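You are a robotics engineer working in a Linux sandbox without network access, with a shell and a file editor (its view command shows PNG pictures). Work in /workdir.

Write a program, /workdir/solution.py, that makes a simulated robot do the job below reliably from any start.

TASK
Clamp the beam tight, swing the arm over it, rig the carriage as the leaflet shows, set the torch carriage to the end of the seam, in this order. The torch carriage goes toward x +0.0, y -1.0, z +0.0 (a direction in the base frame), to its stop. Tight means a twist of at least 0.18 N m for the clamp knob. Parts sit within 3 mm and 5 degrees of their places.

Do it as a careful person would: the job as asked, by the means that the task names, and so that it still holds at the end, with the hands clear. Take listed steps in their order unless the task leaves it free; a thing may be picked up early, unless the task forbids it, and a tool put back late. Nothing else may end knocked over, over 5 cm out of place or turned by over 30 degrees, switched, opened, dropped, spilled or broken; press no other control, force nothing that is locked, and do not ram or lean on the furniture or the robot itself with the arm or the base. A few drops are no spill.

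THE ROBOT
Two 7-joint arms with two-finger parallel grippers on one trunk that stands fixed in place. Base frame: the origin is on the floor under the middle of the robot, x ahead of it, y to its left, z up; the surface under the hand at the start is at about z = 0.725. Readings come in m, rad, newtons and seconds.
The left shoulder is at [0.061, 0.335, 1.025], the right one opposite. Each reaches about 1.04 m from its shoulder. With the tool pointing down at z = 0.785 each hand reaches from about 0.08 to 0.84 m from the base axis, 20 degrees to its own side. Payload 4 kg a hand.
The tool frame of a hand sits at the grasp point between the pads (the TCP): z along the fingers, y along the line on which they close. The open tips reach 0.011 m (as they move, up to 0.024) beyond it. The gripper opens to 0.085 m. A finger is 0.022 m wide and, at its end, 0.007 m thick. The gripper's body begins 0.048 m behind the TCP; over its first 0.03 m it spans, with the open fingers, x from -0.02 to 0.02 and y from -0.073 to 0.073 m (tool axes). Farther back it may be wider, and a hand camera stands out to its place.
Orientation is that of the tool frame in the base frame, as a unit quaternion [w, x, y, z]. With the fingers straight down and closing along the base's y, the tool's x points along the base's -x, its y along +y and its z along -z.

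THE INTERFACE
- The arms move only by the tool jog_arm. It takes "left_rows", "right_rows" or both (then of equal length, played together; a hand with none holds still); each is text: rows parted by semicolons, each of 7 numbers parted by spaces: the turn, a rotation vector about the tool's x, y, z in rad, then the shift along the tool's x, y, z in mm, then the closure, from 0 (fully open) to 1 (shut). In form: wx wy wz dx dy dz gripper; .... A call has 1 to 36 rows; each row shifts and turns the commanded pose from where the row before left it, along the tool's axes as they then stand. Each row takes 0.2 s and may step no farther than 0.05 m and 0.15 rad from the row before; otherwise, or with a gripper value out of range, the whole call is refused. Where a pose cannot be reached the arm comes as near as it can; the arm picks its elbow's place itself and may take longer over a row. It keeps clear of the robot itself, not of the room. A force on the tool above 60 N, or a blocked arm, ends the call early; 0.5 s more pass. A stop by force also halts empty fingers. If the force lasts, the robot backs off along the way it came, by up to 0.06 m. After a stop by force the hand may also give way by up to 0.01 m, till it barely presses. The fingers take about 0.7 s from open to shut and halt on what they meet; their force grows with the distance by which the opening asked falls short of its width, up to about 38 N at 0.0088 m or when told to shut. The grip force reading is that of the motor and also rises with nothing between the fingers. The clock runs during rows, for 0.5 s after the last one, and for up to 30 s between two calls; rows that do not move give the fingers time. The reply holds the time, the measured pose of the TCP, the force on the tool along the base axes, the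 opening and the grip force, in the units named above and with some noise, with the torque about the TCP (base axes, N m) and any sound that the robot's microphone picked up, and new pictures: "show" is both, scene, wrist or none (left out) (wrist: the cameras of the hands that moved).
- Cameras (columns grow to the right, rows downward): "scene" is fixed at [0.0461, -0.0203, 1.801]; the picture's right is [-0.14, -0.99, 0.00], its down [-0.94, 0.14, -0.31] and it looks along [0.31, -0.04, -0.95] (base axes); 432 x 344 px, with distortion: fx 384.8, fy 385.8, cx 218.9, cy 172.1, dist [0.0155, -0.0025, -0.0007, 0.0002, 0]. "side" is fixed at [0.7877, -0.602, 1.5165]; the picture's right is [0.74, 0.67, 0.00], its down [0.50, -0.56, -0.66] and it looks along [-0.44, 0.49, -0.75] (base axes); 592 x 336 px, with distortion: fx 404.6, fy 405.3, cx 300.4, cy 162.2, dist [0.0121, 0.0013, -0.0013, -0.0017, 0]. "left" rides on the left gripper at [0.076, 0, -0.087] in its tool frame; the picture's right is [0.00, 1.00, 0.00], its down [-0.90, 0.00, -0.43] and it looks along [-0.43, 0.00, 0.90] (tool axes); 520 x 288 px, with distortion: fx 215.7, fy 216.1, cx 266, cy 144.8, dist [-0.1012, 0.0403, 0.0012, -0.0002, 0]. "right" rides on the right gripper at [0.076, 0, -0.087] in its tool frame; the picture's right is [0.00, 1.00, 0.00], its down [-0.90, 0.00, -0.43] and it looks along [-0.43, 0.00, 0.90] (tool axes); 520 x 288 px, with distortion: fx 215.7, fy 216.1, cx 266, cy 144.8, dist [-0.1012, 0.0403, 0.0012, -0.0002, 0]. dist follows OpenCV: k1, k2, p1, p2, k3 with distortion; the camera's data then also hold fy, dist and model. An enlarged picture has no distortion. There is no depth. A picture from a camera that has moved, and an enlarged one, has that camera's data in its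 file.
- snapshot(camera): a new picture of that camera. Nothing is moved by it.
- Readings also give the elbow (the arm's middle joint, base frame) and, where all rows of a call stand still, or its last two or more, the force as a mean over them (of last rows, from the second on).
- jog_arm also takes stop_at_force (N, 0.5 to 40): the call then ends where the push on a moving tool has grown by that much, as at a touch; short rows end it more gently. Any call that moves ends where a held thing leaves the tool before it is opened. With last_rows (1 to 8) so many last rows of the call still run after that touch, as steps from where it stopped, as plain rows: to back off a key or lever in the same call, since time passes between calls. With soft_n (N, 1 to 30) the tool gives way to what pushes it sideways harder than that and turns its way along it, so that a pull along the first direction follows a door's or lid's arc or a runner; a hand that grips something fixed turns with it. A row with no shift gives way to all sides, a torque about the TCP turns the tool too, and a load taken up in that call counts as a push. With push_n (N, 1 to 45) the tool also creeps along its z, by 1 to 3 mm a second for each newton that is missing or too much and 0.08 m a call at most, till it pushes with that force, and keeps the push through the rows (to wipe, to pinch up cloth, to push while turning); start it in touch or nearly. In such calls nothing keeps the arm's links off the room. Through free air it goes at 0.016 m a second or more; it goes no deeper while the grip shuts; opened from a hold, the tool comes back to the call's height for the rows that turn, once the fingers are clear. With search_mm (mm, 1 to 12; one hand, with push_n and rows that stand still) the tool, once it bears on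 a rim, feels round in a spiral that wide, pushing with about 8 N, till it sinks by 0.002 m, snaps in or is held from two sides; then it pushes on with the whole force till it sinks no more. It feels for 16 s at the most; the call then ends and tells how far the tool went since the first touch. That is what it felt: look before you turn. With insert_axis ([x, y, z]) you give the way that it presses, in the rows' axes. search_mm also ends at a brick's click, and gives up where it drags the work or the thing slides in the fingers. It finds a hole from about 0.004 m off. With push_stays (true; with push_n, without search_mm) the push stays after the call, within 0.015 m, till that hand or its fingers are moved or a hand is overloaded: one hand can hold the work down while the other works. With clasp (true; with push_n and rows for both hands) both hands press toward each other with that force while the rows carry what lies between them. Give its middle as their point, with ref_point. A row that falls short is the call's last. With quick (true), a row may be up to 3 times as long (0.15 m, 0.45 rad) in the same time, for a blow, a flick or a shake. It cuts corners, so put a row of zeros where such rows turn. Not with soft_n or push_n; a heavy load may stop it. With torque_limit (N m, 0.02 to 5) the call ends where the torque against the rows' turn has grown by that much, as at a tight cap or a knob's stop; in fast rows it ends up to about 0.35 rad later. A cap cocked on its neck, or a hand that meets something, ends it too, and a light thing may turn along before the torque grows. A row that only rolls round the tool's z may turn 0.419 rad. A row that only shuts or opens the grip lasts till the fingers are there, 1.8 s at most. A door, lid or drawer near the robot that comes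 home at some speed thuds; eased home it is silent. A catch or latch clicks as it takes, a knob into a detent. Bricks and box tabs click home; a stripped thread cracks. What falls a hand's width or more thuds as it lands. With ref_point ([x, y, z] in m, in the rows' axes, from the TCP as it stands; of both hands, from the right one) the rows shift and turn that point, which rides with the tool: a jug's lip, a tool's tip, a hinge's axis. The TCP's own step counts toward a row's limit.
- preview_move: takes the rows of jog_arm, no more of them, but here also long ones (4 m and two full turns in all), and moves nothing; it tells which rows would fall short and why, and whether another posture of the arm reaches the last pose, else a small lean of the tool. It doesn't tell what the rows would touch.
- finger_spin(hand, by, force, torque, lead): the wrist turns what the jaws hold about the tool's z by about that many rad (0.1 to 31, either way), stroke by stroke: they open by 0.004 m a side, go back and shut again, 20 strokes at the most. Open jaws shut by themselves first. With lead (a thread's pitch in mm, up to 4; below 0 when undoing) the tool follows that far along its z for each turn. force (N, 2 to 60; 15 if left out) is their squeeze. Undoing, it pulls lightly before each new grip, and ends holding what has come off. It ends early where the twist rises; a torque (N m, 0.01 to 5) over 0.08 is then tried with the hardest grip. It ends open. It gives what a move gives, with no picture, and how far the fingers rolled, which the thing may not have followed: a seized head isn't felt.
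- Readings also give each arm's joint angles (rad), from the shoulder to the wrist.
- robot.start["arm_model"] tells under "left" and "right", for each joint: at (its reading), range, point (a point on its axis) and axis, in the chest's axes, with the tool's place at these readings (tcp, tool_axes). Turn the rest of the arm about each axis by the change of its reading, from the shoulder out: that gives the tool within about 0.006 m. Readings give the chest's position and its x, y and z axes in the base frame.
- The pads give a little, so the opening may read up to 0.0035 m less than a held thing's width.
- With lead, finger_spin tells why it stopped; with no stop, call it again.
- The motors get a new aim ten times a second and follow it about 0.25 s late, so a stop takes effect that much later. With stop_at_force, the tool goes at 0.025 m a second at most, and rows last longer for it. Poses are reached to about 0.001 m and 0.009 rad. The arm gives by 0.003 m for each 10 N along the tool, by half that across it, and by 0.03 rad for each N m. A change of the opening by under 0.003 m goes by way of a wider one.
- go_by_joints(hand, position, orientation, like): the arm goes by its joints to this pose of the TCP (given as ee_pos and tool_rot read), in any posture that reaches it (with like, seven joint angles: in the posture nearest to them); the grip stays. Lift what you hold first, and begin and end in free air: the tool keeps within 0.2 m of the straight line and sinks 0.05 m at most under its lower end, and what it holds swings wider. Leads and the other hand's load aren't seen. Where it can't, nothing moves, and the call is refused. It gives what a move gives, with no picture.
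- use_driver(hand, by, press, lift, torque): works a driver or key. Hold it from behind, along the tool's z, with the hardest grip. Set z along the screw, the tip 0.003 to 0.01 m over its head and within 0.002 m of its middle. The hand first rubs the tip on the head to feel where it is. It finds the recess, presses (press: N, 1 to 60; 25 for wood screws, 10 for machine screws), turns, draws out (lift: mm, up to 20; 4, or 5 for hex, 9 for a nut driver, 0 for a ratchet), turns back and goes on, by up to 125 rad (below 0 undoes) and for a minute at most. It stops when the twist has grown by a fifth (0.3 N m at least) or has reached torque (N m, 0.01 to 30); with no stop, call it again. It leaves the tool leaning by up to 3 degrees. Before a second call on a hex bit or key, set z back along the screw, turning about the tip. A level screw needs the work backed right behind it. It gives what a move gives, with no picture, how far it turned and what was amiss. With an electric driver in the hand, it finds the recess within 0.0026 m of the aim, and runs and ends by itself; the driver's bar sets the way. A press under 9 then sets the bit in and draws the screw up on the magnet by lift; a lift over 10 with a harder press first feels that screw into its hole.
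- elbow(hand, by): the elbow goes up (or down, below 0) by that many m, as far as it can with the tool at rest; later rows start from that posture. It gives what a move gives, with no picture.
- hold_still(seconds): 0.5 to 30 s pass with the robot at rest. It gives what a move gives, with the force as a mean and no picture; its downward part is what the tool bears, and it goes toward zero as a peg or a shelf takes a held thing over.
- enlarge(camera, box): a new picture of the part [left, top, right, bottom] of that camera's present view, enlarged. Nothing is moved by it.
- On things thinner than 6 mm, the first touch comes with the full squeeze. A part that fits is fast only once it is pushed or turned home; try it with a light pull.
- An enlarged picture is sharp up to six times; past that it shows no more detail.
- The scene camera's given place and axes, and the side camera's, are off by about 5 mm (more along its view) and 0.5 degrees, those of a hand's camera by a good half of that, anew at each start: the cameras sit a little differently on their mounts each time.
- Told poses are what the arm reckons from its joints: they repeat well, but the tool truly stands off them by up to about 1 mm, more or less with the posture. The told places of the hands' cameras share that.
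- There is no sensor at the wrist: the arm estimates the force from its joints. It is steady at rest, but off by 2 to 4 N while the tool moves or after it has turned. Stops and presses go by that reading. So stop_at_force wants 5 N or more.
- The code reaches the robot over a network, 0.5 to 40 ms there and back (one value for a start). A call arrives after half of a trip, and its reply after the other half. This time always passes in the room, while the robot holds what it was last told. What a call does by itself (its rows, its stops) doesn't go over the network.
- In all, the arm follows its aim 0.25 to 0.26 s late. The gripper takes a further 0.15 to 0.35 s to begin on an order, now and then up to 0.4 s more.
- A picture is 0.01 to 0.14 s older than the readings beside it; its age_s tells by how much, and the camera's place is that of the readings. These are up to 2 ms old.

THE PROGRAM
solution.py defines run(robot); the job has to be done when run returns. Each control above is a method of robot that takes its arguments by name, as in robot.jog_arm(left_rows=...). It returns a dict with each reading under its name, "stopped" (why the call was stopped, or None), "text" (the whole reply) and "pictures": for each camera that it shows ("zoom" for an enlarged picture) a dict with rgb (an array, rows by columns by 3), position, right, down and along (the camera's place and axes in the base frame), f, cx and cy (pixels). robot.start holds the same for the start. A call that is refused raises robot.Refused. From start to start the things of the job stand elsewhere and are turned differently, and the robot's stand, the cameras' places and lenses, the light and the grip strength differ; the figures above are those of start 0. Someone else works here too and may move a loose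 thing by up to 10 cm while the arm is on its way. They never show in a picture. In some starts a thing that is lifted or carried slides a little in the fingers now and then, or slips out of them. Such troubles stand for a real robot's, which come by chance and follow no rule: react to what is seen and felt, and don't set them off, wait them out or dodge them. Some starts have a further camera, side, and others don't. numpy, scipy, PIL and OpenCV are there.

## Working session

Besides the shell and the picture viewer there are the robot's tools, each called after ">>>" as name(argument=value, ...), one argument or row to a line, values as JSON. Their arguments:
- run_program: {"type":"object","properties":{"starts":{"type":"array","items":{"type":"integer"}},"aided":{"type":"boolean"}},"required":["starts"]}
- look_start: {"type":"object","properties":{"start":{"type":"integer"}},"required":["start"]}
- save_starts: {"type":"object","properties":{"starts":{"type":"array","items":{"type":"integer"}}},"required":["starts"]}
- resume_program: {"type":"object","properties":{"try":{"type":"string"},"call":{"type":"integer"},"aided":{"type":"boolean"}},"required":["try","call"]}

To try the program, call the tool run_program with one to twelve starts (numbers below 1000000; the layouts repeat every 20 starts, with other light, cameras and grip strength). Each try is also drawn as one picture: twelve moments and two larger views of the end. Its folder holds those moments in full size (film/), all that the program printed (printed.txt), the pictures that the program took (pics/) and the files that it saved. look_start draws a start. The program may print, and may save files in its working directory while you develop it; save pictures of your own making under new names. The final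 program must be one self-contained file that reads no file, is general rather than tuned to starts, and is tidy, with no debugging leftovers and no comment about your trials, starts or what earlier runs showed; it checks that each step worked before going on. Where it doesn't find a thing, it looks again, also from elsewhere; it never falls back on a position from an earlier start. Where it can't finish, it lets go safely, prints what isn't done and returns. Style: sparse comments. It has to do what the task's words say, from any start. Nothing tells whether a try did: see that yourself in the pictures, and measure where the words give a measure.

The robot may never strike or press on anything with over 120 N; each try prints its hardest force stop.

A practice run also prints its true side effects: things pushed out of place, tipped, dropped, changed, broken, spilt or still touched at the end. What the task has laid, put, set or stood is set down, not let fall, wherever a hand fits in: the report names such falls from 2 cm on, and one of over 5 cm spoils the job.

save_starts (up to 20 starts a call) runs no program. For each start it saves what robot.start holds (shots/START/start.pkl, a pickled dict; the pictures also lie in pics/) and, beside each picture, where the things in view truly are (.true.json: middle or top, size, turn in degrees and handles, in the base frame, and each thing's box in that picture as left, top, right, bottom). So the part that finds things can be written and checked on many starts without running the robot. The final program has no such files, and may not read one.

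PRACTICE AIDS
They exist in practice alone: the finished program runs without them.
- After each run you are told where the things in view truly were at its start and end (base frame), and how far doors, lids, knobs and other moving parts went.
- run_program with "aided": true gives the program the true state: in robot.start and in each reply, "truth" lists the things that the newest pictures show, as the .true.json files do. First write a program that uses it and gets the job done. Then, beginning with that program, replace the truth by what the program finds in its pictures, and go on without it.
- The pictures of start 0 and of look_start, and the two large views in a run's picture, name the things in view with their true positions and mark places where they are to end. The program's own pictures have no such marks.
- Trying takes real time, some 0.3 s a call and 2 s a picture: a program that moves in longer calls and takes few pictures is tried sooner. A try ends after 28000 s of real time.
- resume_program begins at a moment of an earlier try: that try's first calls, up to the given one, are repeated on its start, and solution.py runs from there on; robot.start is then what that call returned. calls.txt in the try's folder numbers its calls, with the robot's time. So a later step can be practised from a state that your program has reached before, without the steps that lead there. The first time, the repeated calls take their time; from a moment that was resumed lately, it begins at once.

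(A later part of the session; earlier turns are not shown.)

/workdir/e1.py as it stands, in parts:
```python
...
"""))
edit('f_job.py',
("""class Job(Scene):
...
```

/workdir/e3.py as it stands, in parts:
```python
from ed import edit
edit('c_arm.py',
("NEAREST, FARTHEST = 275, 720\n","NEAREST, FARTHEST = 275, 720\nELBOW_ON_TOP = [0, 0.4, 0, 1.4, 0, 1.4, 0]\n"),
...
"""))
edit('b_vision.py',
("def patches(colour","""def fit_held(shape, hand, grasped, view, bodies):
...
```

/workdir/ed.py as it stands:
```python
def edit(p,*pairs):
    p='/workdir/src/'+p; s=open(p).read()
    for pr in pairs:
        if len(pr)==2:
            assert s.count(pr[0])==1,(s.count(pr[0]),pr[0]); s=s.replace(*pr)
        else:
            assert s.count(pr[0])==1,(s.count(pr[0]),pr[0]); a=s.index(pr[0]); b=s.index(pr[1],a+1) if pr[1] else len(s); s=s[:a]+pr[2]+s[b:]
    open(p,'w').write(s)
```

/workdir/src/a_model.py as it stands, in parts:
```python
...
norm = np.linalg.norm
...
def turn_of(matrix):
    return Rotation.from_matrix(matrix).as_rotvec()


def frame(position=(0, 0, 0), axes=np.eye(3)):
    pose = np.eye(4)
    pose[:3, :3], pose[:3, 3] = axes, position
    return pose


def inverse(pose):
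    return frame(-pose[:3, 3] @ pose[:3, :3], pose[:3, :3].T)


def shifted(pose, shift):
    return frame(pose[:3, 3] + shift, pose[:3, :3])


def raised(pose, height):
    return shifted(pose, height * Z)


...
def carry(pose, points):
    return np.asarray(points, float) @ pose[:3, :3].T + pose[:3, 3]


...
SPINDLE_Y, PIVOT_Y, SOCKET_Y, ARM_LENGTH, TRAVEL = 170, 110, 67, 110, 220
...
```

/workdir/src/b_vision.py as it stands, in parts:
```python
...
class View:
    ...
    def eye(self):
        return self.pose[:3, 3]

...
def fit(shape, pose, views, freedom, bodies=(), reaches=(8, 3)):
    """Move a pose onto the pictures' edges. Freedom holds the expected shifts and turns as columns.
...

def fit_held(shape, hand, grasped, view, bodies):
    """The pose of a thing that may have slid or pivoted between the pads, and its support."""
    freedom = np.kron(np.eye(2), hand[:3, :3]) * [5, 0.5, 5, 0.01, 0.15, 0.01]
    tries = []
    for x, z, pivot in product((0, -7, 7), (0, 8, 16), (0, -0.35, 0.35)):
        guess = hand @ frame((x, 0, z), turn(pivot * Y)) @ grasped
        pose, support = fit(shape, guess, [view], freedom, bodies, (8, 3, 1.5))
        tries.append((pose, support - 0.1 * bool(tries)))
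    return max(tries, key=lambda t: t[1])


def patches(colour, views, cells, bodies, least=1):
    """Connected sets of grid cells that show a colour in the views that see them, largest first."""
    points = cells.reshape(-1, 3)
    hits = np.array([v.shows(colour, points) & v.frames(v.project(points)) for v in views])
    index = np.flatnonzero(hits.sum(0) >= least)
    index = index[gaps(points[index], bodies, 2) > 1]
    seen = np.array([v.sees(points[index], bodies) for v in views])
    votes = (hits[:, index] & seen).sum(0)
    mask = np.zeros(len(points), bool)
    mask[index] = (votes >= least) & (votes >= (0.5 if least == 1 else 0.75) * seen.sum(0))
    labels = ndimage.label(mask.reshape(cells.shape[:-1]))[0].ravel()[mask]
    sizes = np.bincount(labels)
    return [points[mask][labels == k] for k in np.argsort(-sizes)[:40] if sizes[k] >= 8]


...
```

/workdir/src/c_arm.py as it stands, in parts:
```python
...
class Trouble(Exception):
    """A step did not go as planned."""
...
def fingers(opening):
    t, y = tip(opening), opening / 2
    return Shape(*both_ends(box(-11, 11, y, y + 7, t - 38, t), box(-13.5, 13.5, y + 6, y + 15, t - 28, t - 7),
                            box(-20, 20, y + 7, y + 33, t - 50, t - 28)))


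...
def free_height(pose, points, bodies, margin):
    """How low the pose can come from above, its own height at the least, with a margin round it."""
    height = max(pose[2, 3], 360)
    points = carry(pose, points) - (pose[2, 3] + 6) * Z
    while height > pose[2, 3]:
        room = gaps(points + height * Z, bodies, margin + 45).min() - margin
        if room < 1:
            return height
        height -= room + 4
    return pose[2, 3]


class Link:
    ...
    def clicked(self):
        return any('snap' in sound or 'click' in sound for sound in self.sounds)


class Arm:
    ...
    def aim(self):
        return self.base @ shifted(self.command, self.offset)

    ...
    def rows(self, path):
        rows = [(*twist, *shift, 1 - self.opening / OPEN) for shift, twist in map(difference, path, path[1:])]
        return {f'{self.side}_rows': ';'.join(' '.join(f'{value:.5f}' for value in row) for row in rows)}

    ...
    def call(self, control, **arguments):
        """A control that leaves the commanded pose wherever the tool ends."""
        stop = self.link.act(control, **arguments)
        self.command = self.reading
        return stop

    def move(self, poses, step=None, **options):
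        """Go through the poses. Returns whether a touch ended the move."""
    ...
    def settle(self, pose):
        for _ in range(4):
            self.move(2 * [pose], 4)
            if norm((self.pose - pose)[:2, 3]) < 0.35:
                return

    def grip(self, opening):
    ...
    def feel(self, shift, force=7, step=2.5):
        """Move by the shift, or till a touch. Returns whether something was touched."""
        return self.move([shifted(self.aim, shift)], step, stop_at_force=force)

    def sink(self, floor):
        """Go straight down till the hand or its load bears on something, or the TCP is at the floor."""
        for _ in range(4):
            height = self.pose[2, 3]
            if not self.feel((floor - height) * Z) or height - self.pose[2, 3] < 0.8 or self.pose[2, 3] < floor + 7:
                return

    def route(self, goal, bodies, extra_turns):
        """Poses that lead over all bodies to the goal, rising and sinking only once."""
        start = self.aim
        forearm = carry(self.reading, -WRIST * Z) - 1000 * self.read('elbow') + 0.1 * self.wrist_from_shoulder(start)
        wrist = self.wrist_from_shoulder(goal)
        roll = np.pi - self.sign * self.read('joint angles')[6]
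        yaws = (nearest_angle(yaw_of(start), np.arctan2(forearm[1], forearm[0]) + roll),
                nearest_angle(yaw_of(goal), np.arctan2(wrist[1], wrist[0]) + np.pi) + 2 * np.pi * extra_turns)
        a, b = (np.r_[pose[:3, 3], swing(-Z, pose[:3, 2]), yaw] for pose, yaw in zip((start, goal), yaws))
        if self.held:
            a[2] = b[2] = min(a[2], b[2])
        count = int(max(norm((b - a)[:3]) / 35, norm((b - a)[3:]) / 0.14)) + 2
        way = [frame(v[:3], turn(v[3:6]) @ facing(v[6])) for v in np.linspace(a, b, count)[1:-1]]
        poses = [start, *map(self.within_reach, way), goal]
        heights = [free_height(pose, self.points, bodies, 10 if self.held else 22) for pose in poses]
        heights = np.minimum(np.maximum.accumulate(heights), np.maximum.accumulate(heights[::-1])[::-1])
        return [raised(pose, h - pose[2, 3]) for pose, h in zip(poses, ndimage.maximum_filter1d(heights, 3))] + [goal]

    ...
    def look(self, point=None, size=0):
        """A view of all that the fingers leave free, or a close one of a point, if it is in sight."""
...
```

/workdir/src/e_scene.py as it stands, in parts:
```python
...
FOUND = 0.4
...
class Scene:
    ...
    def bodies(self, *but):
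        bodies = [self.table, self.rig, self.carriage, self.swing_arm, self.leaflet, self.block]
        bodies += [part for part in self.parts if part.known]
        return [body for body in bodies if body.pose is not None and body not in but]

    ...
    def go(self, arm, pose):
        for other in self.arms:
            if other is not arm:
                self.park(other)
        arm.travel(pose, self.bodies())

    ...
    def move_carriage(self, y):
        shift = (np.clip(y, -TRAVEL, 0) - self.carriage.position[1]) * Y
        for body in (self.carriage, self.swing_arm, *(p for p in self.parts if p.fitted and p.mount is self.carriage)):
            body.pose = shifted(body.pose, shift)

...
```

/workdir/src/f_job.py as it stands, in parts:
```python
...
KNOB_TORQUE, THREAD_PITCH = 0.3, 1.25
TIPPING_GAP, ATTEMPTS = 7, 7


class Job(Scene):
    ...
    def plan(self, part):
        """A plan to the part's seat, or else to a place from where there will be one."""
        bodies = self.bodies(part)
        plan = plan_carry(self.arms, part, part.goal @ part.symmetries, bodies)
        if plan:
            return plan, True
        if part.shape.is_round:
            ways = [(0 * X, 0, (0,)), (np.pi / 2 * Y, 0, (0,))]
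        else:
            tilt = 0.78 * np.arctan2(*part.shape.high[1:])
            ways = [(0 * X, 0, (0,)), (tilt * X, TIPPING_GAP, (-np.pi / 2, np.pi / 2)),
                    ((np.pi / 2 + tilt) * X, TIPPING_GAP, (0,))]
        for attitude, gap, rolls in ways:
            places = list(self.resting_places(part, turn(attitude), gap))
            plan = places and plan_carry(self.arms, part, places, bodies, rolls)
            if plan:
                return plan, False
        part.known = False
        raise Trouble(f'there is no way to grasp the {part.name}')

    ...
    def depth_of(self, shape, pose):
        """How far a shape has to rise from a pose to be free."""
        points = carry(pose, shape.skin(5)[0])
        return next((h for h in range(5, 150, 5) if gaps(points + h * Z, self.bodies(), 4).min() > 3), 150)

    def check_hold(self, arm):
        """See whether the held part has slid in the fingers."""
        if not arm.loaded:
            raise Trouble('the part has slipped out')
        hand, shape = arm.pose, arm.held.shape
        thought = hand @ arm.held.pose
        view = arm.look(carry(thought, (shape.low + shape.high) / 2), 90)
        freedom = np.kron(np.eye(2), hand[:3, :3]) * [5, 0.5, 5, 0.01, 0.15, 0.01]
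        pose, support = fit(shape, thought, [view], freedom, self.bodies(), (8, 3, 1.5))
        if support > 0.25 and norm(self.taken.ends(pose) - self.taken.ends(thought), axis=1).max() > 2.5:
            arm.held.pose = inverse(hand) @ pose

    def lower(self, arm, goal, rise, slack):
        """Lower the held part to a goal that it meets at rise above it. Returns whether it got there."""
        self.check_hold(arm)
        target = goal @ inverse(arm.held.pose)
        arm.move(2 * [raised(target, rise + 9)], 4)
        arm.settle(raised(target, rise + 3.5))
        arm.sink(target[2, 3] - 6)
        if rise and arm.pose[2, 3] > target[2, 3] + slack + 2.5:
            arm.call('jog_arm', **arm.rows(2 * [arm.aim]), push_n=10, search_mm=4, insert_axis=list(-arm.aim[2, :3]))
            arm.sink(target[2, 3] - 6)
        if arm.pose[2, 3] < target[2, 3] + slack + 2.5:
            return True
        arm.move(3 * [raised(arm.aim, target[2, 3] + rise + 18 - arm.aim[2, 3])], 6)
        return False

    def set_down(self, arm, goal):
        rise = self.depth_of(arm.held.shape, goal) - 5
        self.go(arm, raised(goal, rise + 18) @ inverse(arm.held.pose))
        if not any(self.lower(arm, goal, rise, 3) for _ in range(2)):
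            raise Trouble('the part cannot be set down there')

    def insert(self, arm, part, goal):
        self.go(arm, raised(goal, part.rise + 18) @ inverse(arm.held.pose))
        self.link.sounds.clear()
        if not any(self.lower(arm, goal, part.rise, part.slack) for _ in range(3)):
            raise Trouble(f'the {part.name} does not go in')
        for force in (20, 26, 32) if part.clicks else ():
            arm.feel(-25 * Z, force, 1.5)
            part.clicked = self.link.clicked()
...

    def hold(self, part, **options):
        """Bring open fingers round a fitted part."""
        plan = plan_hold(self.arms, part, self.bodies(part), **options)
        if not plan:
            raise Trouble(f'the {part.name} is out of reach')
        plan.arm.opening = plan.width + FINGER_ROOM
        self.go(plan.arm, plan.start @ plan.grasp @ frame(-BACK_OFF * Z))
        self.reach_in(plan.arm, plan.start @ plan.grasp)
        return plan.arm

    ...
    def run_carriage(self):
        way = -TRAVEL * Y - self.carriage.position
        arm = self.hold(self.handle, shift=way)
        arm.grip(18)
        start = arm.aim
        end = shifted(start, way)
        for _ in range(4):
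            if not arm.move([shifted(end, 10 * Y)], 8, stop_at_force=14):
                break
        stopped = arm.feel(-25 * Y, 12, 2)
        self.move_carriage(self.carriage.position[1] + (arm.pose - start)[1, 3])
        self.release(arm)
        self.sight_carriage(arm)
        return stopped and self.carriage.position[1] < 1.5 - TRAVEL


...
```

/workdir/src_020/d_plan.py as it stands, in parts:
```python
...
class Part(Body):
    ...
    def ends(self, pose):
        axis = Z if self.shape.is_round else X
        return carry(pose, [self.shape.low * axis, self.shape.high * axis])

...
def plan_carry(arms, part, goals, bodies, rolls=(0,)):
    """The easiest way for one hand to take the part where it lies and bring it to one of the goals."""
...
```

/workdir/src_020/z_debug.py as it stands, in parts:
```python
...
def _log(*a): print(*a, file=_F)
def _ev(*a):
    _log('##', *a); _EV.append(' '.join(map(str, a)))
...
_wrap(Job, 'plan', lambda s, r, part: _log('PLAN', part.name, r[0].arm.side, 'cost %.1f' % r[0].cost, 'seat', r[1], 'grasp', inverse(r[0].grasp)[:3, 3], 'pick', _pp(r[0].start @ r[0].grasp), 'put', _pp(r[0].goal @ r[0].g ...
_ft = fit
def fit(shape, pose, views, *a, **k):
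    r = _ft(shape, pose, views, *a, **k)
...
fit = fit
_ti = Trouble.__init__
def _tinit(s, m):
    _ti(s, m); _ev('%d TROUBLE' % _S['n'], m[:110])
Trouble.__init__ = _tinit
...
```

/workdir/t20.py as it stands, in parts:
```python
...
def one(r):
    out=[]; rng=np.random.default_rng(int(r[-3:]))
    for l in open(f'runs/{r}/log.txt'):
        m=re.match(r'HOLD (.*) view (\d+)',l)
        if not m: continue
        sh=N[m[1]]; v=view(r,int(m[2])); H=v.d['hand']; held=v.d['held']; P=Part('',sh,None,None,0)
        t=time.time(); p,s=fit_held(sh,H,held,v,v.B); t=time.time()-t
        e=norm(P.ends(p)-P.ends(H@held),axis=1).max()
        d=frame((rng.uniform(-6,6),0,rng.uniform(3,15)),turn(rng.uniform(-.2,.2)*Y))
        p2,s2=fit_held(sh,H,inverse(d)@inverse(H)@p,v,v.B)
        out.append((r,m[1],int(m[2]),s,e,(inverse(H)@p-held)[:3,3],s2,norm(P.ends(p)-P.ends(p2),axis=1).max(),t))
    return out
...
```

```bash
cd /workdir && cat > e4.py <<'E'
from ed import edit
edit('b_vision.py',
("def fit_held(","def patches(","""def fit_held(shape, hand, grasped, view, bodies):
    \"\"\"The pose of a thing that may have slid between the pads, and its support.\"\"\"
    freedom = np.kron(np.eye(2), hand[:3, :3]) * [5, 0.5, 5, 0.01, min(0.15, 3 / norm(shape.low)), 0.01]
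    tries = []
    for aside, down in product((0, -6, 6), (0, 6, 12, 18)):
        guess = raised(hand @ frame(aside * X) @ grasped, -down)
        pose, support = fit(shape, guess, [view], freedom, bodies, (6, 3, 1.5))
        tries.append((pose, support - (0.06 if aside or down else 0)))
    return max(tries, key=lambda t: t[1])


"""))
E
python3 e4.py; sed -i 's/d=frame((rng.uniform(-6,6),0,rng.uniform(3,15)),turn(rng.uniform(-.2,.2)\*Y))/d=frame((rng.uniform(-4,4)*X-rng.uniform(3,15)*H[2,:3])*[1,0,1])/' t20.py; python3 t20.py runs/019* runs/02[01]*
```

```text
019_start123 clamp strap 41 s0.90 e3.8 [-0.97  0.13  3.4 ]
019_start123 push handle 82 s0.77 e2.7 [ 1.4  -0.06  2.14]
020_start130 clamp strap 48 s0.81 e5.4 [-0.93  0.22  4.94]
020_start134 beam 28 s0.70 e5.2 [ 0.09 -0.42  4.88]
020_start136 clamp knob 55 s0.83 e2.6 [-1.81 -0.42 -1.72]
020_start138 clamp strap 47 s0.81 e3.1 [-0.34  0.07  2.97]
021_start200 wire spool 72 s0.79 e2.8 [-0.01 -0.65  2.71]
021_start203 wire spool 72 s0.74 e14.3 [ 3.59 -0.4  13.79]
021_start203 wire spool 74 s0.22 e8.6 [-6.53  0.15  2.69]
021_start209 beam 28 s0.76 e3.7 [-0.11 -0.4   3.28]
beam 30 min sup 0.47 synthetic misses [(0.65, 1.9), (0.71, 1.5), (0.66, 2.3)] t 0.8
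clamp strap 60 min sup 0.78 synthetic misses [(0.84, 2.0)] t 0.7
clamp knob 59 min sup 0.70 synthetic misses [(0.75, 4.9), (0.7, 1.5)] t 0.6
brake disc 29 min sup 0.55 synthetic misses [] t 0.8
wire spool 32 min sup 0.22 synthetic misses [(0.36, 14.5), (0.3, 4.5)] t 1.1
spool cap 32 min sup 0.75 synthetic misses [] t 0.8
push handle 47 min sup 0.49 synthetic misses [(0.71, 1.8), (0.76, 1.9), (0.77, 1.6), (0.77, 1.5), (0.57, 1.9), (0.53, 1.9), (0.75, 1.8), (0.77, 1.9), (0.63, 2.0), (0.67, 2.0)] t 0.7
torch 26 min sup 0.64 synthetic misses [(0.76, 2.8), (0.68, 2.9), (0.65, 1.7), (0.68, 3.1), (0.7, 1.6), (0.73, 3.4)] t 1.2
```

```bash
cd /workdir && cat > e5.py <<'E'
from ed import edit
edit('c_arm.py',("(pose[2, 3] + 6) * Z","(pose[2, 3] + 10) * Z"))
edit('f_job.py',
("TIPPING_GAP, ATTEMPTS = 7, 7\n","HOVER, TIPPING_GAP = 22, 7\nATTEMPTS, AWKWARD = 7, 25\n"),
("    def check_hold(","    def hold(",'''    def check_hold(self, arm):
        """Measure how far the held part has slid in the fingers. Returns whether it was made out."""
        if not arm.loaded:
            raise Trouble(f'the {self.taken.name} has slipped out')
        hand, shape = arm.pose, arm.held.shape
        thought = hand @ arm.held.pose
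        view = arm.look(carry(thought, (shape.low + shape.high) / 2), 90)
        pose, support = fit_held(shape, hand, arm.held.pose, view, self.bodies())
        if support > FOUND and norm(self.taken.ends(pose) - self.taken.ends(thought), axis=1).max() > 2.5:
            arm.held.pose = inverse(hand) @ pose
        return support > FOUND

    def lower(self, arm, goal, rise, slack):
        """Bring the held part to a goal that it meets at rise above it."""
        self.go(arm, raised(goal, rise + HOVER) @ inverse(arm.held.pose))
        self.link.sounds.clear()
        for attempt in range(3):
            if not self.check_hold(arm) and attempt:
                break
            target = goal @ inverse(arm.held.pose)
            home = target[2, 3] + slack + 2.5
            arm.move(2 * [raised(target, rise + 9)], 4)
            arm.settle(raised(target, rise + 3.5))
            arm.sink(target[2, 3] - 6)
            if rise and arm.pose[2, 3] > home:
                arm.search()
                arm.sink(target[2, 3] - 6)
            if arm.pose[2, 3] < home and norm((arm.pose - target)[:2, 3]) < 7:
                return
            arm.move(3 * [raised(arm.aim, target[2, 3] + rise + HOVER - arm.aim[2, 3])], 6)
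        raise Trouble(f'the {self.taken.name} does not go into its place')

    def set_down(self, arm, goal):
        self.lower(arm, goal, self.depth_of(arm.held.shape, goal) - 5, 3)

    def insert(self, arm, part, goal):
        self.lower(arm, goal, part.rise, part.slack)
        for force in (20, 26, 32) if part.clicks else ():
            arm.feel(-25 * Z, force, 1.5)
            part.clicked = self.link.clicked()
            if part.clicked:
                break

'''),
("""        plan = plan_carry(self.arms, part, part.goal @ part.symmetries, bodies)
        if plan:
            return plan, True
""","""        direct = plan_carry(self.arms, part, part.goal @ part.symmetries, bodies)
        if direct and (direct.cost < AWKWARD or min(norm((part.position - s)[:2]) for s in self.free_spots) < 30):
            return direct, True
"""),
("""        part.known = False
        raise Trouble(f'there is no way""","""        if direct:
            return direct, True
        part.known = False
        raise Trouble(f'there is no way"""),
("        end = shifted(start, way)\n","        self.move_carriage(","""        for _ in range(4):
            if not arm.move([shifted(start, min(0, way[1] + 10) * Y)], 8, stop_at_force=14):
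                break
        stopped = all(arm.feel(-25 * Y, 12, 2) for _ in range(2))
"""),
("1.5 - TRAVEL","4 - TRAVEL"))
edit('c_arm.py',("    def route(self,",'''    def search(self):
        """Feel round for the hole or the pin under the held part."""
        self.call('jog_arm', **self.rows(2 * [self.aim]), push_n=10, search_mm=4, insert_axis=list(-self.aim[2, :3]))

    def route(self,'''))
edit('z_debug.py',("_ft = fit\n","_ti = Trouble","""_ft = fit_held
def fit_held(shape, hand, grasped, view, bodies):
    r = _ft(shape, hand, grasped, view, bodies); j = _S['job']; H = hand[:3, :3]; pose = hand @ grasped
    _log('HOLD', j.taken.name, 'view', view.k, 'sup %.2f' % r[1], 'd', (r[0] - pose)[:3, 3] @ H, 'deg', np.degrees(turn_of(r[0][:3, :3] @ pose[:3, :3].T)) @ H, 'foot', (j.taken.ends(r[0]) - j.taken.ends(pose))[0] @ H)
    if norm((r[0] - pose)[:3, 3]) > 4 or r[1] < FOUND: _ev('slid', j.taken.name, '%.0f' % norm((r[0] - pose)[:3, 3]), 's%.2f' % r[1])
    return r
"""),("m[:110])","m.split('): ')[-1].split(';')[0][:60])"),("[:600]","[:400]"))
E
python3 e5.py && ./mk.sh
```

```text
1636 solution.py
```

>>> run_program(
  starts=[203,209,213,210,212,214,215,216,217,218,219,223],
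)

```text
start 203: the program ran to its end; ended at 1155 s after 567 calls; force stops 0; side effects: none; picture: runs/023_start203/film.png
truly, at the start (base frame, m): short tacked beam middle [0.222, -0.002, 0.737], turned -91.0 degrees; clamp strap middle [0.561, 0.22, 0.731], turned -131.0 degrees; clamp strap middle [0.317, -0.335, 0.731], turned 37.0 degrees; brake disc middle [0.277, 0.362, 0.73], turned -103.0 degrees; mini wire spool middle [0.499, 0.344, 0.738], turned -59.0 degrees; clamp knob middle [0.364, 0.353, 0.733], turned 136.0 degrees; clamp knob middle [0.399, -0.307, 0.733], turned 161.0 degrees; machine torch middle [0.56, -0.282, 0.798], turned -111.0 degrees; push handle middle [0.537, -0.343, 0.835], turned -111.0 degrees; spool cap middle [0.407, 0.282, 0.733], turned 136.0 degrees; torch carriage middle [0.461, 0.125, 0.767], slid to 0.0 (shut 0.0, open 0.22); swing arm middle [0.461, 0.065, 0.861], turned to 0.0 degrees (shut 0.0, open 90.0); torch block middle [0.549, -0.31, 0.771], turned -111.0 degrees; seam rig leaflet middle [0.743, 0.106, 0.858], turned -99.0 degrees
truly, at the end (base frame, m): short tacked beam middle [0.351, 0.0, 0.759], turned -90.0 degrees; clamp strap middle [0.32, 0.16, 0.778], turned -90.0 degrees; clamp strap middle [0.32, -0.161, 0.778], turned 87.0 degrees; brake disc middle [0.461, -0.05, 0.782], turned -52.0 degrees; mini wire spool middle [0.461, -0.05, 0.8], turned 20.0 degrees; clamp knob middle [0.32, 0.16, 0.792], turned 114.0 degrees; clamp knob middle [0.32, -0.16, 0.792], turned 131.0 degrees; machine torch middle [0.351, -0.11, 0.85], turned -108.0 degrees; push handle middle [0.461, -0.154, 0.795], turned -33.0 degrees; spool cap middle [0.461, -0.05, 0.821], turned 87.0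 degrees; torch carriage middle [0.461, -0.095, 0.767], slid to 0.22 (shut 0.0, open 0.22); torch block middle [0.549, -0.31, 0.771], turned -111.0 degrees
truly, parts that move: torch carriage slides from 0 (shut) to 220 (open) mm: 0 at the start, 0 to 220 on the way, 220 at the end; swing arm turns from 0 (shut) to 90 (open) degrees: 0 at the start, 0 to 90 on the way, 90 at the end
t=1155 real=1171 cpu=81 search clamp strap | 197 TROUBLE the fingers did not close on the clamp strap

start 209: the program ran to its end; ended at 1277 s after 629 calls; force stops 0; side effects: none; picture: runs/023_start209/film.png
truly, at the start (base frame, m): short tacked beam middle [0.565, 0.115, 0.737], turned 99.0 degrees; clamp strap middle [0.246, 0.446, 0.731], turned 37.0 degrees; clamp strap middle [0.341, -0.394, 0.731], turned -82.0 degrees; brake disc middle [0.339, 0.393, 0.73], turned 114.0 degrees; mini wire spool middle [0.531, 0.352, 0.738], turned -8.0 degrees; clamp knob middle [0.378, 0.321, 0.733], turned 14.0 degrees; clamp knob middle [0.221, 0.086, 0.733], turned -155.0 degrees; machine torch middle [0.521, -0.281, 0.798], turned -65.0 degrees; push handle middle [0.549, -0.339, 0.835], turned -65.0 degrees; spool cap middle [0.322, 0.304, 0.733], turned -175.0 degrees; torch carriage middle [0.461, 0.125, 0.767], slid to 0.0 (shut 0.0, open 0.22); swing arm middle [0.461, 0.065, 0.861], turned to 0.0 degrees (shut 0.0, open 90.0); torch block middle [0.534, -0.308, 0.771], turned -65.0 degrees; seam rig leaflet middle [0.745, 0.057, 0.858], turned -84.0 degrees
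truly, at the end (base frame, m): short tacked beam middle [0.351, 0.0, 0.759], turned 90.0 degrees; clamp strap middle [0.319, 0.16, 0.778], turned 90.0 degrees; clamp strap middle [0.319, -0.16, 0.778], turned -90.0 degrees; brake disc middle [0.461, -0.05, 0.782], turned 166.0 degrees; mini wire spool middle [0.461, -0.05, 0.8], turned 61.0 degrees; clamp knob middle [0.32, 0.16, 0.792], turned -12.0 degrees; clamp knob middle [0.32, -0.16, 0.792], turned -164.0 degrees; machine torch middle [0.351, -0.11, 0.85], turned -69.0 degrees; push handle middle [0.461, -0.154, 0.795], turned 31.0 degrees; spool cap middle [0.461, -0.05, 0.821], turned -122.0 degrees; torch carriage middle [0.461, -0.095, 0.767], slid to 0.22 (shut 0.0, open 0.22); torch block middle [0.533, -0.308, 0.771], turned -64.0 degrees
truly, parts that move: torch carriage slides from 0 (shut) to 220 (open) mm: 0 at the start, 0 to 220 on the way, 220 at the end; swing arm turns from 0 (shut) to 90 (open) degrees: 0 at the start, 0 to 90 on the way, 90 at the end
t=1277 real=1279 cpu=105 281 TROUBLE the fingers did not close on the clamp knob | by_joints | 543 TROUBLE the held thing left the tool

start 213: the program ran to its end; ended at 1117 s after 549 calls; force stops 0; side effects: none; picture: runs/023_start213/film.png
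truly, at the start (base frame, m): short tacked beam middle [0.247, -0.016, 0.737], turned -93.0 degrees; clamp strap middle [0.558, 0.272, 0.731], turned 80.0 degrees; clamp strap middle [0.315, -0.4, 0.731], turned -96.0 degrees; brake disc middle [0.277, 0.367, 0.73], turned 156.0 degrees; mini wire spool middle [0.383, 0.46, 0.738], turned 114.0 degrees; clamp knob middle [0.492, 0.367, 0.733], turned 94.0 degrees; clamp knob middle [0.54, -0.142, 0.733], turned 45.0 degrees; machine torch middle [0.437, -0.328, 0.798], turned -98.0 degrees; push handle middle [0.428, -0.392, 0.835], turned -98.0 degrees; spool cap middle [0.462, 0.266, 0.733], turned 115.0 degrees; torch carriage middle [0.461, 0.125, 0.767], slid to 0.0 (shut 0.0, open 0.22); swing arm middle [0.461, 0.065, 0.861], turned to 0.0 degrees (shut 0.0, open 90.0); torch block middle [0.433, -0.358, 0.771], turned -98.0 degrees; seam rig leaflet middle [0.735, -0.005, 0.858], turned -94.0 degrees
truly, at the end (base frame, m): short tacked beam middle [0.351, 0.0, 0.759], turned -90.0 degrees; clamp strap middle [0.32, 0.159, 0.778], turned 90.0 degrees; clamp strap middle [0.319, -0.16, 0.778], turned -90.0 degrees; brake disc middle [0.461, -0.05, 0.782], turned -147.0 degrees; mini wire spool middle [0.46, -0.05, 0.8], turned 172.0 degrees; clamp knob middle [0.32, 0.16, 0.792], turned 65.0 degrees; clamp knob middle [0.32, -0.16, 0.792], turned 23.0 degrees; machine torch middle [0.351, -0.11, 0.85], turned -90.0 degrees; push handle middle [0.461, -0.154, 0.795], turned 0.0 degrees; spool cap middle [0.461, -0.05, 0.821], turned 116.0 degrees; torch carriage middle [0.461, -0.095, 0.767], slid to 0.22 (shut 0.0, open 0.22); torch block middle [0.432, -0.358, 0.771], turned -98.0 degrees
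truly, parts that move: torch carriage slides from 0 (shut) to 220 (open) mm: 0 at the start, 0 to 220 on the way, 220 at the end; swing arm turns from 0 (shut) to 90 (open) degrees: 0 at the start, 0 to 90 on the way, 90 at the end
t=1117 real=1104 cpu=69 by_joints | by_joints

start 210: the program ran to its end; ended at 1145 s after 576 calls; force stops 0; side effects: none; picture: runs/023_start210/film.png
truly, at the start (base frame, m): short tacked beam middle [0.337, 0.001, 0.737], turned -90.0 degrees; clamp strap middle [0.582, 0.319, 0.731], turned -163.0 degrees; clamp strap middle [0.645, -0.452, 0.731], turned -146.0 degrees; brake disc middle [0.44, 0.441, 0.73], turned 73.0 degrees; mini wire spool middle [0.542, 0.487, 0.738], turned -21.0 degrees; clamp knob middle [0.397, 0.284, 0.733], turned 174.0 degrees; clamp knob middle [0.648, -0.099, 0.733], turned 176.0 degrees; machine torch middle [0.435, -0.322, 0.798], turned -97.0 degrees; push handle middle [0.427, -0.386, 0.835], turned -97.0 degrees; spool cap middle [0.328, 0.378, 0.733], turned 32.0 degrees; torch carriage middle [0.561, 0.125, 0.767], slid to 0.0 (shut 0.0, open 0.22); swing arm middle [0.561, 0.065, 0.861], turned to 0.0 degrees (shut 0.0, open 90.0); torch block middle [0.431, -0.352, 0.771], turned -97.0 degrees
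truly, at the end (base frame, m): short tacked beam middle [0.451, -0.001, 0.759], turned -90.0 degrees; clamp strap middle [0.421, 0.159, 0.778], turned -90.0 degrees; clamp strap middle [0.421, -0.159, 0.778], turned -90.0 degrees; brake disc middle [0.561, -0.05, 0.782], turned 114.0 degrees; mini wire spool middle [0.561, -0.05, 0.8], turned 33.0 degrees; clamp knob middle [0.42, 0.16, 0.792], turned 149.0 degrees; clamp knob middle [0.42, -0.16, 0.792], turned 154.0 degrees; machine torch middle [0.451, -0.11, 0.85], turned -90.0 degrees; push handle middle [0.561, -0.154, 0.795], turned -9.0 degrees; spool cap middle [0.561, -0.05, 0.821], turned 64.0 degrees; torch carriage middle [0.561, -0.095, 0.767], slid to 0.22 (shut 0.0, open 0.22); torch block middle [0.431, -0.352, 0.771], turned -97.0 degrees
truly, parts that move: torch carriage slides from 0 (shut) to 220 (open) mm: 0 at the start, 0 to 220 on the way, 220 at the end; swing arm turns from 0 (shut) to 90 (open) degrees: 0 at the start, 0 to 90 on the way, 90 at the end
t=1146 real=1129 cpu=77 193 TROUBLE the fingers did not close on the clamp strap | search clamp knob

start 212: the program ran to its end; ended at 1113 s after 552 calls; force stops 0; side effects: none; picture: runs/023_start212/film.png
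truly, at the start (base frame, m): short tacked beam middle [0.328, -0.051, 0.737], turned 99.0 degrees; clamp strap middle [0.719, 0.354, 0.731], turned -84.0 degrees; clamp strap middle [0.345, -0.411, 0.731], turned -11.0 degrees; brake disc middle [0.48, 0.42, 0.73], turned 127.0 degrees; mini wire spool middle [0.648, 0.25, 0.738], turned -166.0 degrees; clamp knob middle [0.543, 0.332, 0.733], turned 147.0 degrees; clamp knob middle [0.518, -0.472, 0.733], turned -113.0 degrees; machine torch middle [0.582, -0.299, 0.798], turned -122.0 degrees; push handle middle [0.548, -0.354, 0.835], turned -122.0 degrees; spool cap middle [0.645, 0.367, 0.733], turned -9.0 degrees; torch carriage middle [0.561, 0.125, 0.767], slid to 0.0 (shut 0.0, open 0.22); swing arm middle [0.561, 0.065, 0.861], turned to 0.0 degrees (shut 0.0, open 90.0); torch block middle [0.566, -0.324, 0.771], turned -122.0 degrees; seam rig leaflet middle [0.83, 0.094, 0.858], turned -90.0 degrees
truly, at the end (base frame, m): short tacked beam middle [0.451, 0.0, 0.759], turned 90.0 degrees; clamp strap middle [0.421, 0.16, 0.778], turned -90.0 degrees; clamp strap middle [0.42, -0.16, 0.778], turned 90.0 degrees; brake disc middle [0.561, -0.05, 0.782], turned -178.0 degrees; mini wire spool middle [0.562, -0.05, 0.8], turned -88.0 degrees; clamp knob middle [0.42, 0.16, 0.792], turned 123.0 degrees; clamp knob middle [0.42, -0.16, 0.792], turned -141.0 degrees; machine torch middle [0.451, -0.11, 0.85], turned -120.0 degrees; push handle middle [0.561, -0.154, 0.795], turned -33.0 degrees; spool cap middle [0.561, -0.05, 0.821], turned -77.0 degrees; torch carriage middle [0.561, -0.095, 0.767], slid to 0.22 (shut 0.0, open 0.22); torch block middle [0.566, -0.324, 0.771], turned -122.0 degrees
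truly, parts that move: torch carriage slides from 0 (shut) to 220 (open) mm: 0 at the start, 0 to 220 on the way, 220 at the end; swing arm turns from 0 (shut) to 90 (open) degrees: 0 at the start, 0 to 90 on the way, 90 at the end
t=1113 real=1107 cpu=67 by_joints | by_joints | by_joints

start 214: the program ran to its end; ended at 1226 s after 585 calls; force stops 0; side effects: none; picture: runs/023_start214/film.png
truly, at the start (base frame, m): short tacked beam middle [0.344, -0.005, 0.737], turned -84.0 degrees; clamp strap middle [0.53, 0.439, 0.731], turned -105.0 degrees; clamp strap middle [0.654, -0.181, 0.731], turned 43.0 degrees; brake disc middle [0.694, 0.267, 0.73], turned 168.0 degrees; mini wire spool middle [0.668, 0.099, 0.738], turned 94.0 degrees; clamp knob middle [0.373, 0.453, 0.733], turned 10.0 degrees; clamp knob middle [0.439, -0.272, 0.733], turned -119.0 degrees; machine torch middle [0.532, -0.323, 0.798], turned -95.0 degrees; push handle middle [0.526, -0.388, 0.835], turned -95.0 degrees; spool cap middle [0.437, 0.29, 0.733], turned 133.0 degrees; torch carriage middle [0.561, 0.125, 0.767], slid to 0.0 (shut 0.0, open 0.22); swing arm middle [0.561, 0.065, 0.861], turned to 0.0 degrees (shut 0.0, open 90.0); torch block middle [0.529, -0.353, 0.771], turned -95.0 degrees; seam rig leaflet middle [0.817, -0.088, 0.858], turned -92.0 degrees
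truly, at the end (base frame, m): short tacked beam middle [0.451, 0.0, 0.759], turned -90.0 degrees; clamp strap middle [0.42, 0.16, 0.778], turned -90.0 degrees; clamp strap middle [0.421, -0.161, 0.778], turned 87.0 degrees; brake disc middle [0.561, -0.05, 0.782], turned -128.0 degrees; mini wire spool middle [0.562, -0.05, 0.8], turned -166.0 degrees; clamp knob middle [0.42, 0.16, 0.792], turned -28.0 degrees; clamp knob middle [0.42, -0.16, 0.792], turned -142.0 degrees; machine torch middle [0.451, -0.11, 0.85], turned -90.0 degrees; push handle middle [0.561, -0.154, 0.795], turned 0.0 degrees; spool cap middle [0.561, -0.05, 0.821], turned 85.0 degrees; torch carriage middle [0.561, -0.095, 0.767], slid to 0.22 (shut 0.0, open 0.22); torch block middle [0.529, -0.353, 0.771], turned -95.0 degrees
truly, parts that move: torch carriage slides from 0 (shut) to 220 (open) mm: 0 at the start, 0 to 220 on the way, 220 at the end; swing arm turns from 0 (shut) to 90 (open) degrees: 0 at the start, 0 to 90 on the way, 90 at the end
t=1226 real=1149 cpu=75 by_joints | 292 TROUBLE the fingers did not close on the clamp knob

start 215: the program ran to its end; ended at 1154 s after 596 calls; force stops 0; side effects: none; picture: runs/023_start215/film.png
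truly, at the start (base frame, m): short tacked beam middle [0.295, 0.064, 0.737], turned -87.0 degrees; clamp strap middle [0.303, 0.441, 0.731], turned 60.0 degrees; clamp strap middle [0.433, -0.225, 0.731], turned 116.0 degrees; brake disc middle [0.465, 0.504, 0.73], turned -162.0 degrees; mini wire spool middle [0.449, 0.351, 0.738], turned -155.0 degrees; clamp knob middle [0.278, 0.331, 0.733], turned -107.0 degrees; clamp knob middle [0.466, -0.4, 0.733], turned -97.0 degrees; machine torch middle [0.568, -0.233, 0.798], turned -96.0 degrees; push handle middle [0.561, -0.298, 0.835], turned -96.0 degrees; spool cap middle [0.381, 0.4, 0.733], turned -102.0 degrees; torch carriage middle [0.511, 0.175, 0.767], slid to 0.0 (shut 0.0, open 0.22); swing arm middle [0.511, 0.115, 0.861], turned to 0.0 degrees (shut 0.0, open 90.0); torch block middle [0.565, -0.263, 0.771], turned -96.0 degrees; seam rig leaflet middle [0.806, 0.167, 0.858], turned -94.0 degrees
truly, at the end (base frame, m): short tacked beam middle [0.401, 0.05, 0.759], turned -90.0 degrees; clamp strap middle [0.369, 0.211, 0.778], turned 90.0 degrees; clamp strap middle [0.37, -0.109, 0.778], turned 90.0 degrees; brake disc middle [0.511, 0.001, 0.782], turned -124.0 degrees; mini wire spool middle [0.511, 0.0, 0.8], turned -88.0 degrees; clamp knob middle [0.37, 0.21, 0.792], turned -121.0 degrees; clamp knob middle [0.37, -0.11, 0.792], turned -124.0 degrees; machine torch middle [0.401, -0.06, 0.85], turned -90.0 degrees; push handle middle [0.511, -0.104, 0.795], turned 0.0 degrees; spool cap middle [0.511, 0.0, 0.821], turned -54.0 degrees; torch carriage middle [0.511, -0.045, 0.767], slid to 0.22 (shut 0.0, open 0.22)
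truly, parts that move: torch carriage slides from 0 (shut) to 220 (open) mm: 0 at the start, 0 to 220 on the way, 220 at the end; swing arm turns from 0 (shut) to 90 (open) degrees: 0 at the start, 0 to 90 on the way, 90 at the end
t=1154 real=1107 cpu=76 126 TROUBLE the held thing left the tool | search torch

start 216: the program ran to its end; ended at 1165 s after 591 calls; force stops 0; side effects: none; picture: runs/023_start216/film.png
truly, at the start (base frame, m): short tacked beam middle [0.298, -0.089, 0.737], turned -87.0 degrees; clamp strap middle [0.637, 0.186, 0.731], turned -162.0 degrees; clamp strap middle [0.33, -0.392, 0.731], turned -50.0 degrees; brake disc middle [0.644, 0.283, 0.73], turned 170.0 degrees; mini wire spool middle [0.413, 0.251, 0.738], turned -78.0 degrees; clamp knob middle [0.549, 0.361, 0.733], turned -129.0 degrees; clamp knob middle [0.257, -0.311, 0.733], turned 11.0 degrees; machine torch middle [0.606, -0.348, 0.798], turned -87.0 degrees; push handle middle [0.61, -0.413, 0.835], turned -87.0 degrees; spool cap middle [0.326, 0.23, 0.733], turned -119.0 degrees; torch carriage middle [0.511, 0.075, 0.767], slid to 0.0 (shut 0.0, open 0.22); swing arm middle [0.511, 0.015, 0.861], turned to 0.0 degrees (shut 0.0, open 90.0); torch block middle [0.608, -0.378, 0.771], turned -87.0 degrees; seam rig leaflet middle [0.806, -0.034, 0.858], turned -95.0 degrees
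truly, at the end (base frame, m): short tacked beam middle [0.401, -0.05, 0.759], turned -90.0 degrees; clamp strap middle [0.369, 0.11, 0.778], turned -90.0 degrees; clamp strap middle [0.37, -0.21, 0.778], turned -90.0 degrees; brake disc middle [0.511, -0.1, 0.782], turned -135.0 degrees; mini wire spool middle [0.511, -0.1, 0.8], turned -154.0 degrees; clamp knob middle [0.37, 0.11, 0.792], turned -158.0 degrees; clamp knob middle [0.37, -0.21, 0.792], turned -30.0 degrees; machine torch middle [0.401, -0.16, 0.85], turned -100.0 degrees; push handle middle [0.511, -0.204, 0.795], turned 0.0 degrees; spool cap middle [0.511, -0.1, 0.821], turned -152.0 degrees; torch carriage middle [0.511, -0.145, 0.767], slid to 0.22 (shut 0.0, open 0.22); torch block middle [0.606, -0.379, 0.771], turned -87.0 degrees
truly, parts that move: torch carriage slides from 0 (shut) to 220 (open) mm: 0 at the start, 0 to 220 on the way, 220 at the end; swing arm turns from 0 (shut) to 90 (open) degrees: 0 at the start, 0 to 90 on the way, 90 at the end
t=1165 real=1119 cpu=85 slid wire spool 12 s0.75 | 506 TROUBLE the held thing left the tool

start 217: the program ran to its end; ended at 1211 s after 583 calls; force stops 0; side effects: none; picture: runs/023_start217/film.png
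truly, at the start (base frame, m): short tacked beam middle [0.376, -0.041, 0.737], turned 87.0 degrees; clamp strap middle [0.547, 0.538, 0.731], turned -177.0 degrees; clamp strap middle [0.722, -0.386, 0.731], turned -117.0 degrees; brake disc middle [0.657, 0.33, 0.73], turned -40.0 degrees; mini wire spool middle [0.459, 0.347, 0.738], turned -78.0 degrees; clamp knob middle [0.375, 0.279, 0.733], turned 100.0 degrees; clamp knob middle [0.7, -0.096, 0.733], turned -102.0 degrees; machine torch middle [0.658, -0.248, 0.798], turned -111.0 degrees; push handle middle [0.634, -0.309, 0.835], turned -111.0 degrees; spool cap middle [0.721, 0.311, 0.733], turned -117.0 degrees; torch carriage middle [0.611, 0.175, 0.767], slid to 0.0 (shut 0.0, open 0.22); swing arm middle [0.611, 0.115, 0.861], turned to 0.0 degrees (shut 0.0, open 90.0); torch block middle [0.647, -0.276, 0.771], turned -111.0 degrees; seam rig leaflet middle [0.838, -0.003, 0.858], turned -87.0 degrees
truly, at the end (base frame, m): short tacked beam middle [0.501, 0.05, 0.759], turned 90.0 degrees; clamp strap middle [0.469, 0.21, 0.778], turned 89.0 degrees; clamp strap middle [0.471, -0.11, 0.778], turned -90.0 degrees; brake disc middle [0.611, 0.0, 0.782], turned 26.0 degrees; mini wire spool middle [0.611, 0.001, 0.8], turned 4.0 degrees; clamp knob middle [0.47, 0.21, 0.792], turned 59.0 degrees; clamp knob middle [0.47, -0.11, 0.792], turned -130.0 degrees; machine torch middle [0.501, -0.06, 0.85], turned -106.0 degrees; push handle middle [0.611, -0.104, 0.795], turned -31.0 degrees; spool cap middle [0.611, 0.0, 0.821], turned -174.0 degrees; torch carriage middle [0.611, -0.045, 0.767], slid to 0.22 (shut 0.0, open 0.22)
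truly, parts that move: torch carriage slides from 0 (shut) to 220 (open) mm: 0 at the start, 0 to 220 on the way, 220 at the end; swing arm turns from 0 (shut) to 90 (open) degrees: 0 at the start, 0 to 90 on the way, 90 at the end
t=1211 real=1179 cpu=82 226 TROUBLE the fingers did not close on the clamp knob | search torch

start 218: the program ran to its end; ended at 1153 s after 612 calls; force stops 0; side effects: none; picture: runs/023_start218/film.png
truly, at the start (base frame, m): short tacked beam middle [0.351, 0.101, 0.737], turned 94.0 degrees; clamp strap middle [0.521, 0.5, 0.731], turned 109.0 degrees; clamp strap middle [0.487, -0.179, 0.731], turned 172.0 degrees; brake disc middle [0.381, 0.527, 0.73], turned -89.0 degrees; mini wire spool middle [0.582, 0.653, 0.738], turned -116.0 degrees; clamp knob middle [0.453, 0.443, 0.733], turned -70.0 degrees; clamp knob middle [0.4, -0.139, 0.733], turned 110.0 degrees; machine torch middle [0.666, -0.11, 0.798], turned -118.0 degrees; push handle middle [0.635, -0.168, 0.835], turned -118.0 degrees; spool cap middle [0.697, 0.32, 0.733], turned 133.0 degrees; torch carriage middle [0.561, 0.275, 0.767], slid to 0.0 (shut 0.0, open 0.22); swing arm middle [0.561, 0.215, 0.861], turned to 0.0 degrees (shut 0.0, open 90.0); torch block middle [0.652, -0.137, 0.771], turned -118.0 degrees
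truly, at the end (base frame, m): short tacked beam middle [0.451, 0.15, 0.759], turned 90.0 degrees; clamp strap middle [0.419, 0.31, 0.778], turned 90.0 degrees; clamp strap middle [0.42, -0.01, 0.778], turned 90.0 degrees; brake disc middle [0.561, 0.1, 0.782], turned -68.0 degrees; mini wire spool middle [0.561, 0.1, 0.8], turned -65.0 degrees; clamp knob middle [0.42, 0.31, 0.792], turned -101.0 degrees; clamp knob middle [0.42, -0.01, 0.792], turned 83.0 degrees; machine torch middle [0.451, 0.04, 0.85], turned -121.0 degrees; push handle middle [0.561, -0.004, 0.795], turned 0.0 degrees; spool cap middle [0.561, 0.1, 0.821], turned -173.0 degrees; torch carriage middle [0.561, 0.055, 0.767], slid to 0.22 (shut 0.0, open 0.22)
truly, parts that move: torch carriage slides from 0 (shut) to 220 (open) mm: 0 at the start, 0 to 220 on the way, 220 at the end; swing arm turns from 0 (shut) to 90 (open) degrees: 0 at the start, 0 to 90 on the way, 89.9 at the end
t=1153 real=1142 cpu=72

start 219: the program ran to its end; ended at 1227 s after 673 calls; force stops 0; side effects: none; picture: runs/023_start219/film.png
truly, at the start (base frame, m): short tacked beam middle [0.389, 0.161, 0.737], turned -89.0 degrees; clamp strap middle [0.557, 0.582, 0.731], turned 19.0 degrees; clamp strap middle [0.452, -0.282, 0.731], turned -127.0 degrees; brake disc middle [0.784, 0.505, 0.73], turned 154.0 degrees; mini wire spool middle [0.73, 0.384, 0.738], turned 74.0 degrees; clamp knob middle [0.421, 0.502, 0.733], turned 61.0 degrees; clamp knob middle [0.43, -0.178, 0.733], turned -140.0 degrees; machine torch middle [0.61, -0.158, 0.798], turned -64.0 degrees; push handle middle [0.639, -0.216, 0.835], turned -64.0 degrees; spool cap middle [0.672, 0.474, 0.733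], turned 83.0 degrees; torch carriage middle [0.611, 0.275, 0.767], slid to 0.0 (shut 0.0, open 0.22); swing arm middle [0.611, 0.215, 0.861], turned to 0.0 degrees (shut 0.0, open 90.0); torch block middle [0.623, -0.185, 0.771], turned -64.0 degrees
truly, at the end (base frame, m): short tacked beam middle [0.501, 0.15, 0.759], turned -90.0 degrees; clamp strap middle [0.47, 0.311, 0.778], turned -90.0 degrees; clamp strap middle [0.471, -0.009, 0.778], turned -90.0 degrees; brake disc middle [0.611, 0.32, 0.782], turned 45.0 degrees; mini wire spool middle [0.61, 0.32, 0.8], turned 145.0 degrees; clamp knob middle [0.47, 0.31, 0.792], turned 33.0 degrees; clamp knob middle [0.47, -0.01, 0.792], turned -161.0 degrees; machine torch middle [0.61, -0.158, 0.798], turned -64.0 degrees; push handle middle [0.639, -0.216, 0.835], turned -64.0 degrees; spool cap middle [0.558, 0.119, 0.749], turned -75.0 degrees; torch carriage middle [0.611, 0.275, 0.767], slid to 0.0 (shut 0.0, open 0.22); swing arm middle [0.566, 0.26, 0.861], turned to 90.0 degrees (shut 0.0, open 90.0)
truly, parts that move: torch carriage slides from 0 (shut) to 220 (open) mm: 0 at the start, 0 to 0.4 on the way, 0 at the end; swing arm turns from 0 (shut) to 90 (open) degrees: 0 at the start, 0 to 90 on the way, 90 at the end
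Stopped because the fingers did not close on the spool cap. Not done: fit the spool cap; fit the push handle; fit the torch; run the carriage to the end of the seam.
t=1227 real=1186 cpu=101 434 TROUBLE the fingers did not close on the spool cap | slid spool cap 1 s0.32 | slid spool cap 1 s0.32 | slid spool cap 1 s0.31 | 670 TROUBLE the fingers did not close on the spool cap

start 223: the program ran to its end; ended at 1113 s after 557 calls; force stops 0; side effects: none; picture: runs/023_start223/film.png
truly, at the start (base frame, m): short tacked beam middle [0.222, -0.002, 0.737], turned -91.0 degrees; clamp strap middle [0.561, 0.221, 0.731], turned -131.0 degrees; clamp strap middle [0.317, -0.335, 0.731], turned 37.0 degrees; brake disc middle [0.277, 0.363, 0.73], turned -103.0 degrees; mini wire spool middle [0.499, 0.344, 0.738], turned -59.0 degrees; clamp knob middle [0.364, 0.353, 0.733], turned 136.0 degrees; clamp knob middle [0.399, -0.307, 0.733], turned 161.0 degrees; machine torch middle [0.56, -0.282, 0.798], turned -111.0 degrees; push handle middle [0.537, -0.342, 0.835], turned -111.0 degrees; spool cap middle [0.406, 0.282, 0.733], turned 136.0 degrees; torch carriage middle [0.461, 0.125, 0.767], slid to 0.0 (shut 0.0, open 0.22); swing arm middle [0.461, 0.065, 0.861], turned to 0.0 degrees (shut 0.0, open 90.0); torch block middle [0.549, -0.31, 0.771], turned -111.0 degrees; seam rig leaflet middle [0.743, 0.106, 0.858], turned -99.0 degrees
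truly, at the end (base frame, m): short tacked beam middle [0.351, 0.0, 0.759], turned -90.0 degrees; clamp strap middle [0.319, 0.159, 0.778], turned -90.0 degrees; clamp strap middle [0.32, -0.16, 0.778], turned 90.0 degrees; brake disc middle [0.461, -0.05, 0.782], turned -53.0 degrees; mini wire spool middle [0.461, -0.05, 0.8], turned 9.0 degrees; clamp knob middle [0.32, 0.16, 0.792], turned 108.0 degrees; clamp knob middle [0.32, -0.16, 0.792], turned 140.0 degrees; machine torch middle [0.351, -0.11, 0.85], turned -105.0 degrees; push handle middle [0.461, -0.154, 0.795], turned -30.0 degrees; spool cap middle [0.461, -0.05, 0.821], turned 91.0 degrees; torch carriage middle [0.461, -0.095, 0.767], slid to 0.22 (shut 0.0, open 0.22); torch block middle [0.549, -0.31, 0.771], turned -111.0 degrees
truly, parts that move: torch carriage slides from 0 (shut) to 220 (open) mm: 0 at the start, 0 to 220 on the way, 220 at the end; swing arm turns from 0 (shut) to 90 (open) degrees: 0 at the start, 0 to 90 on the way, 90 at the end
t=1112 real=1114 cpu=71 slid beam 11 s0.70 | by_joints
```

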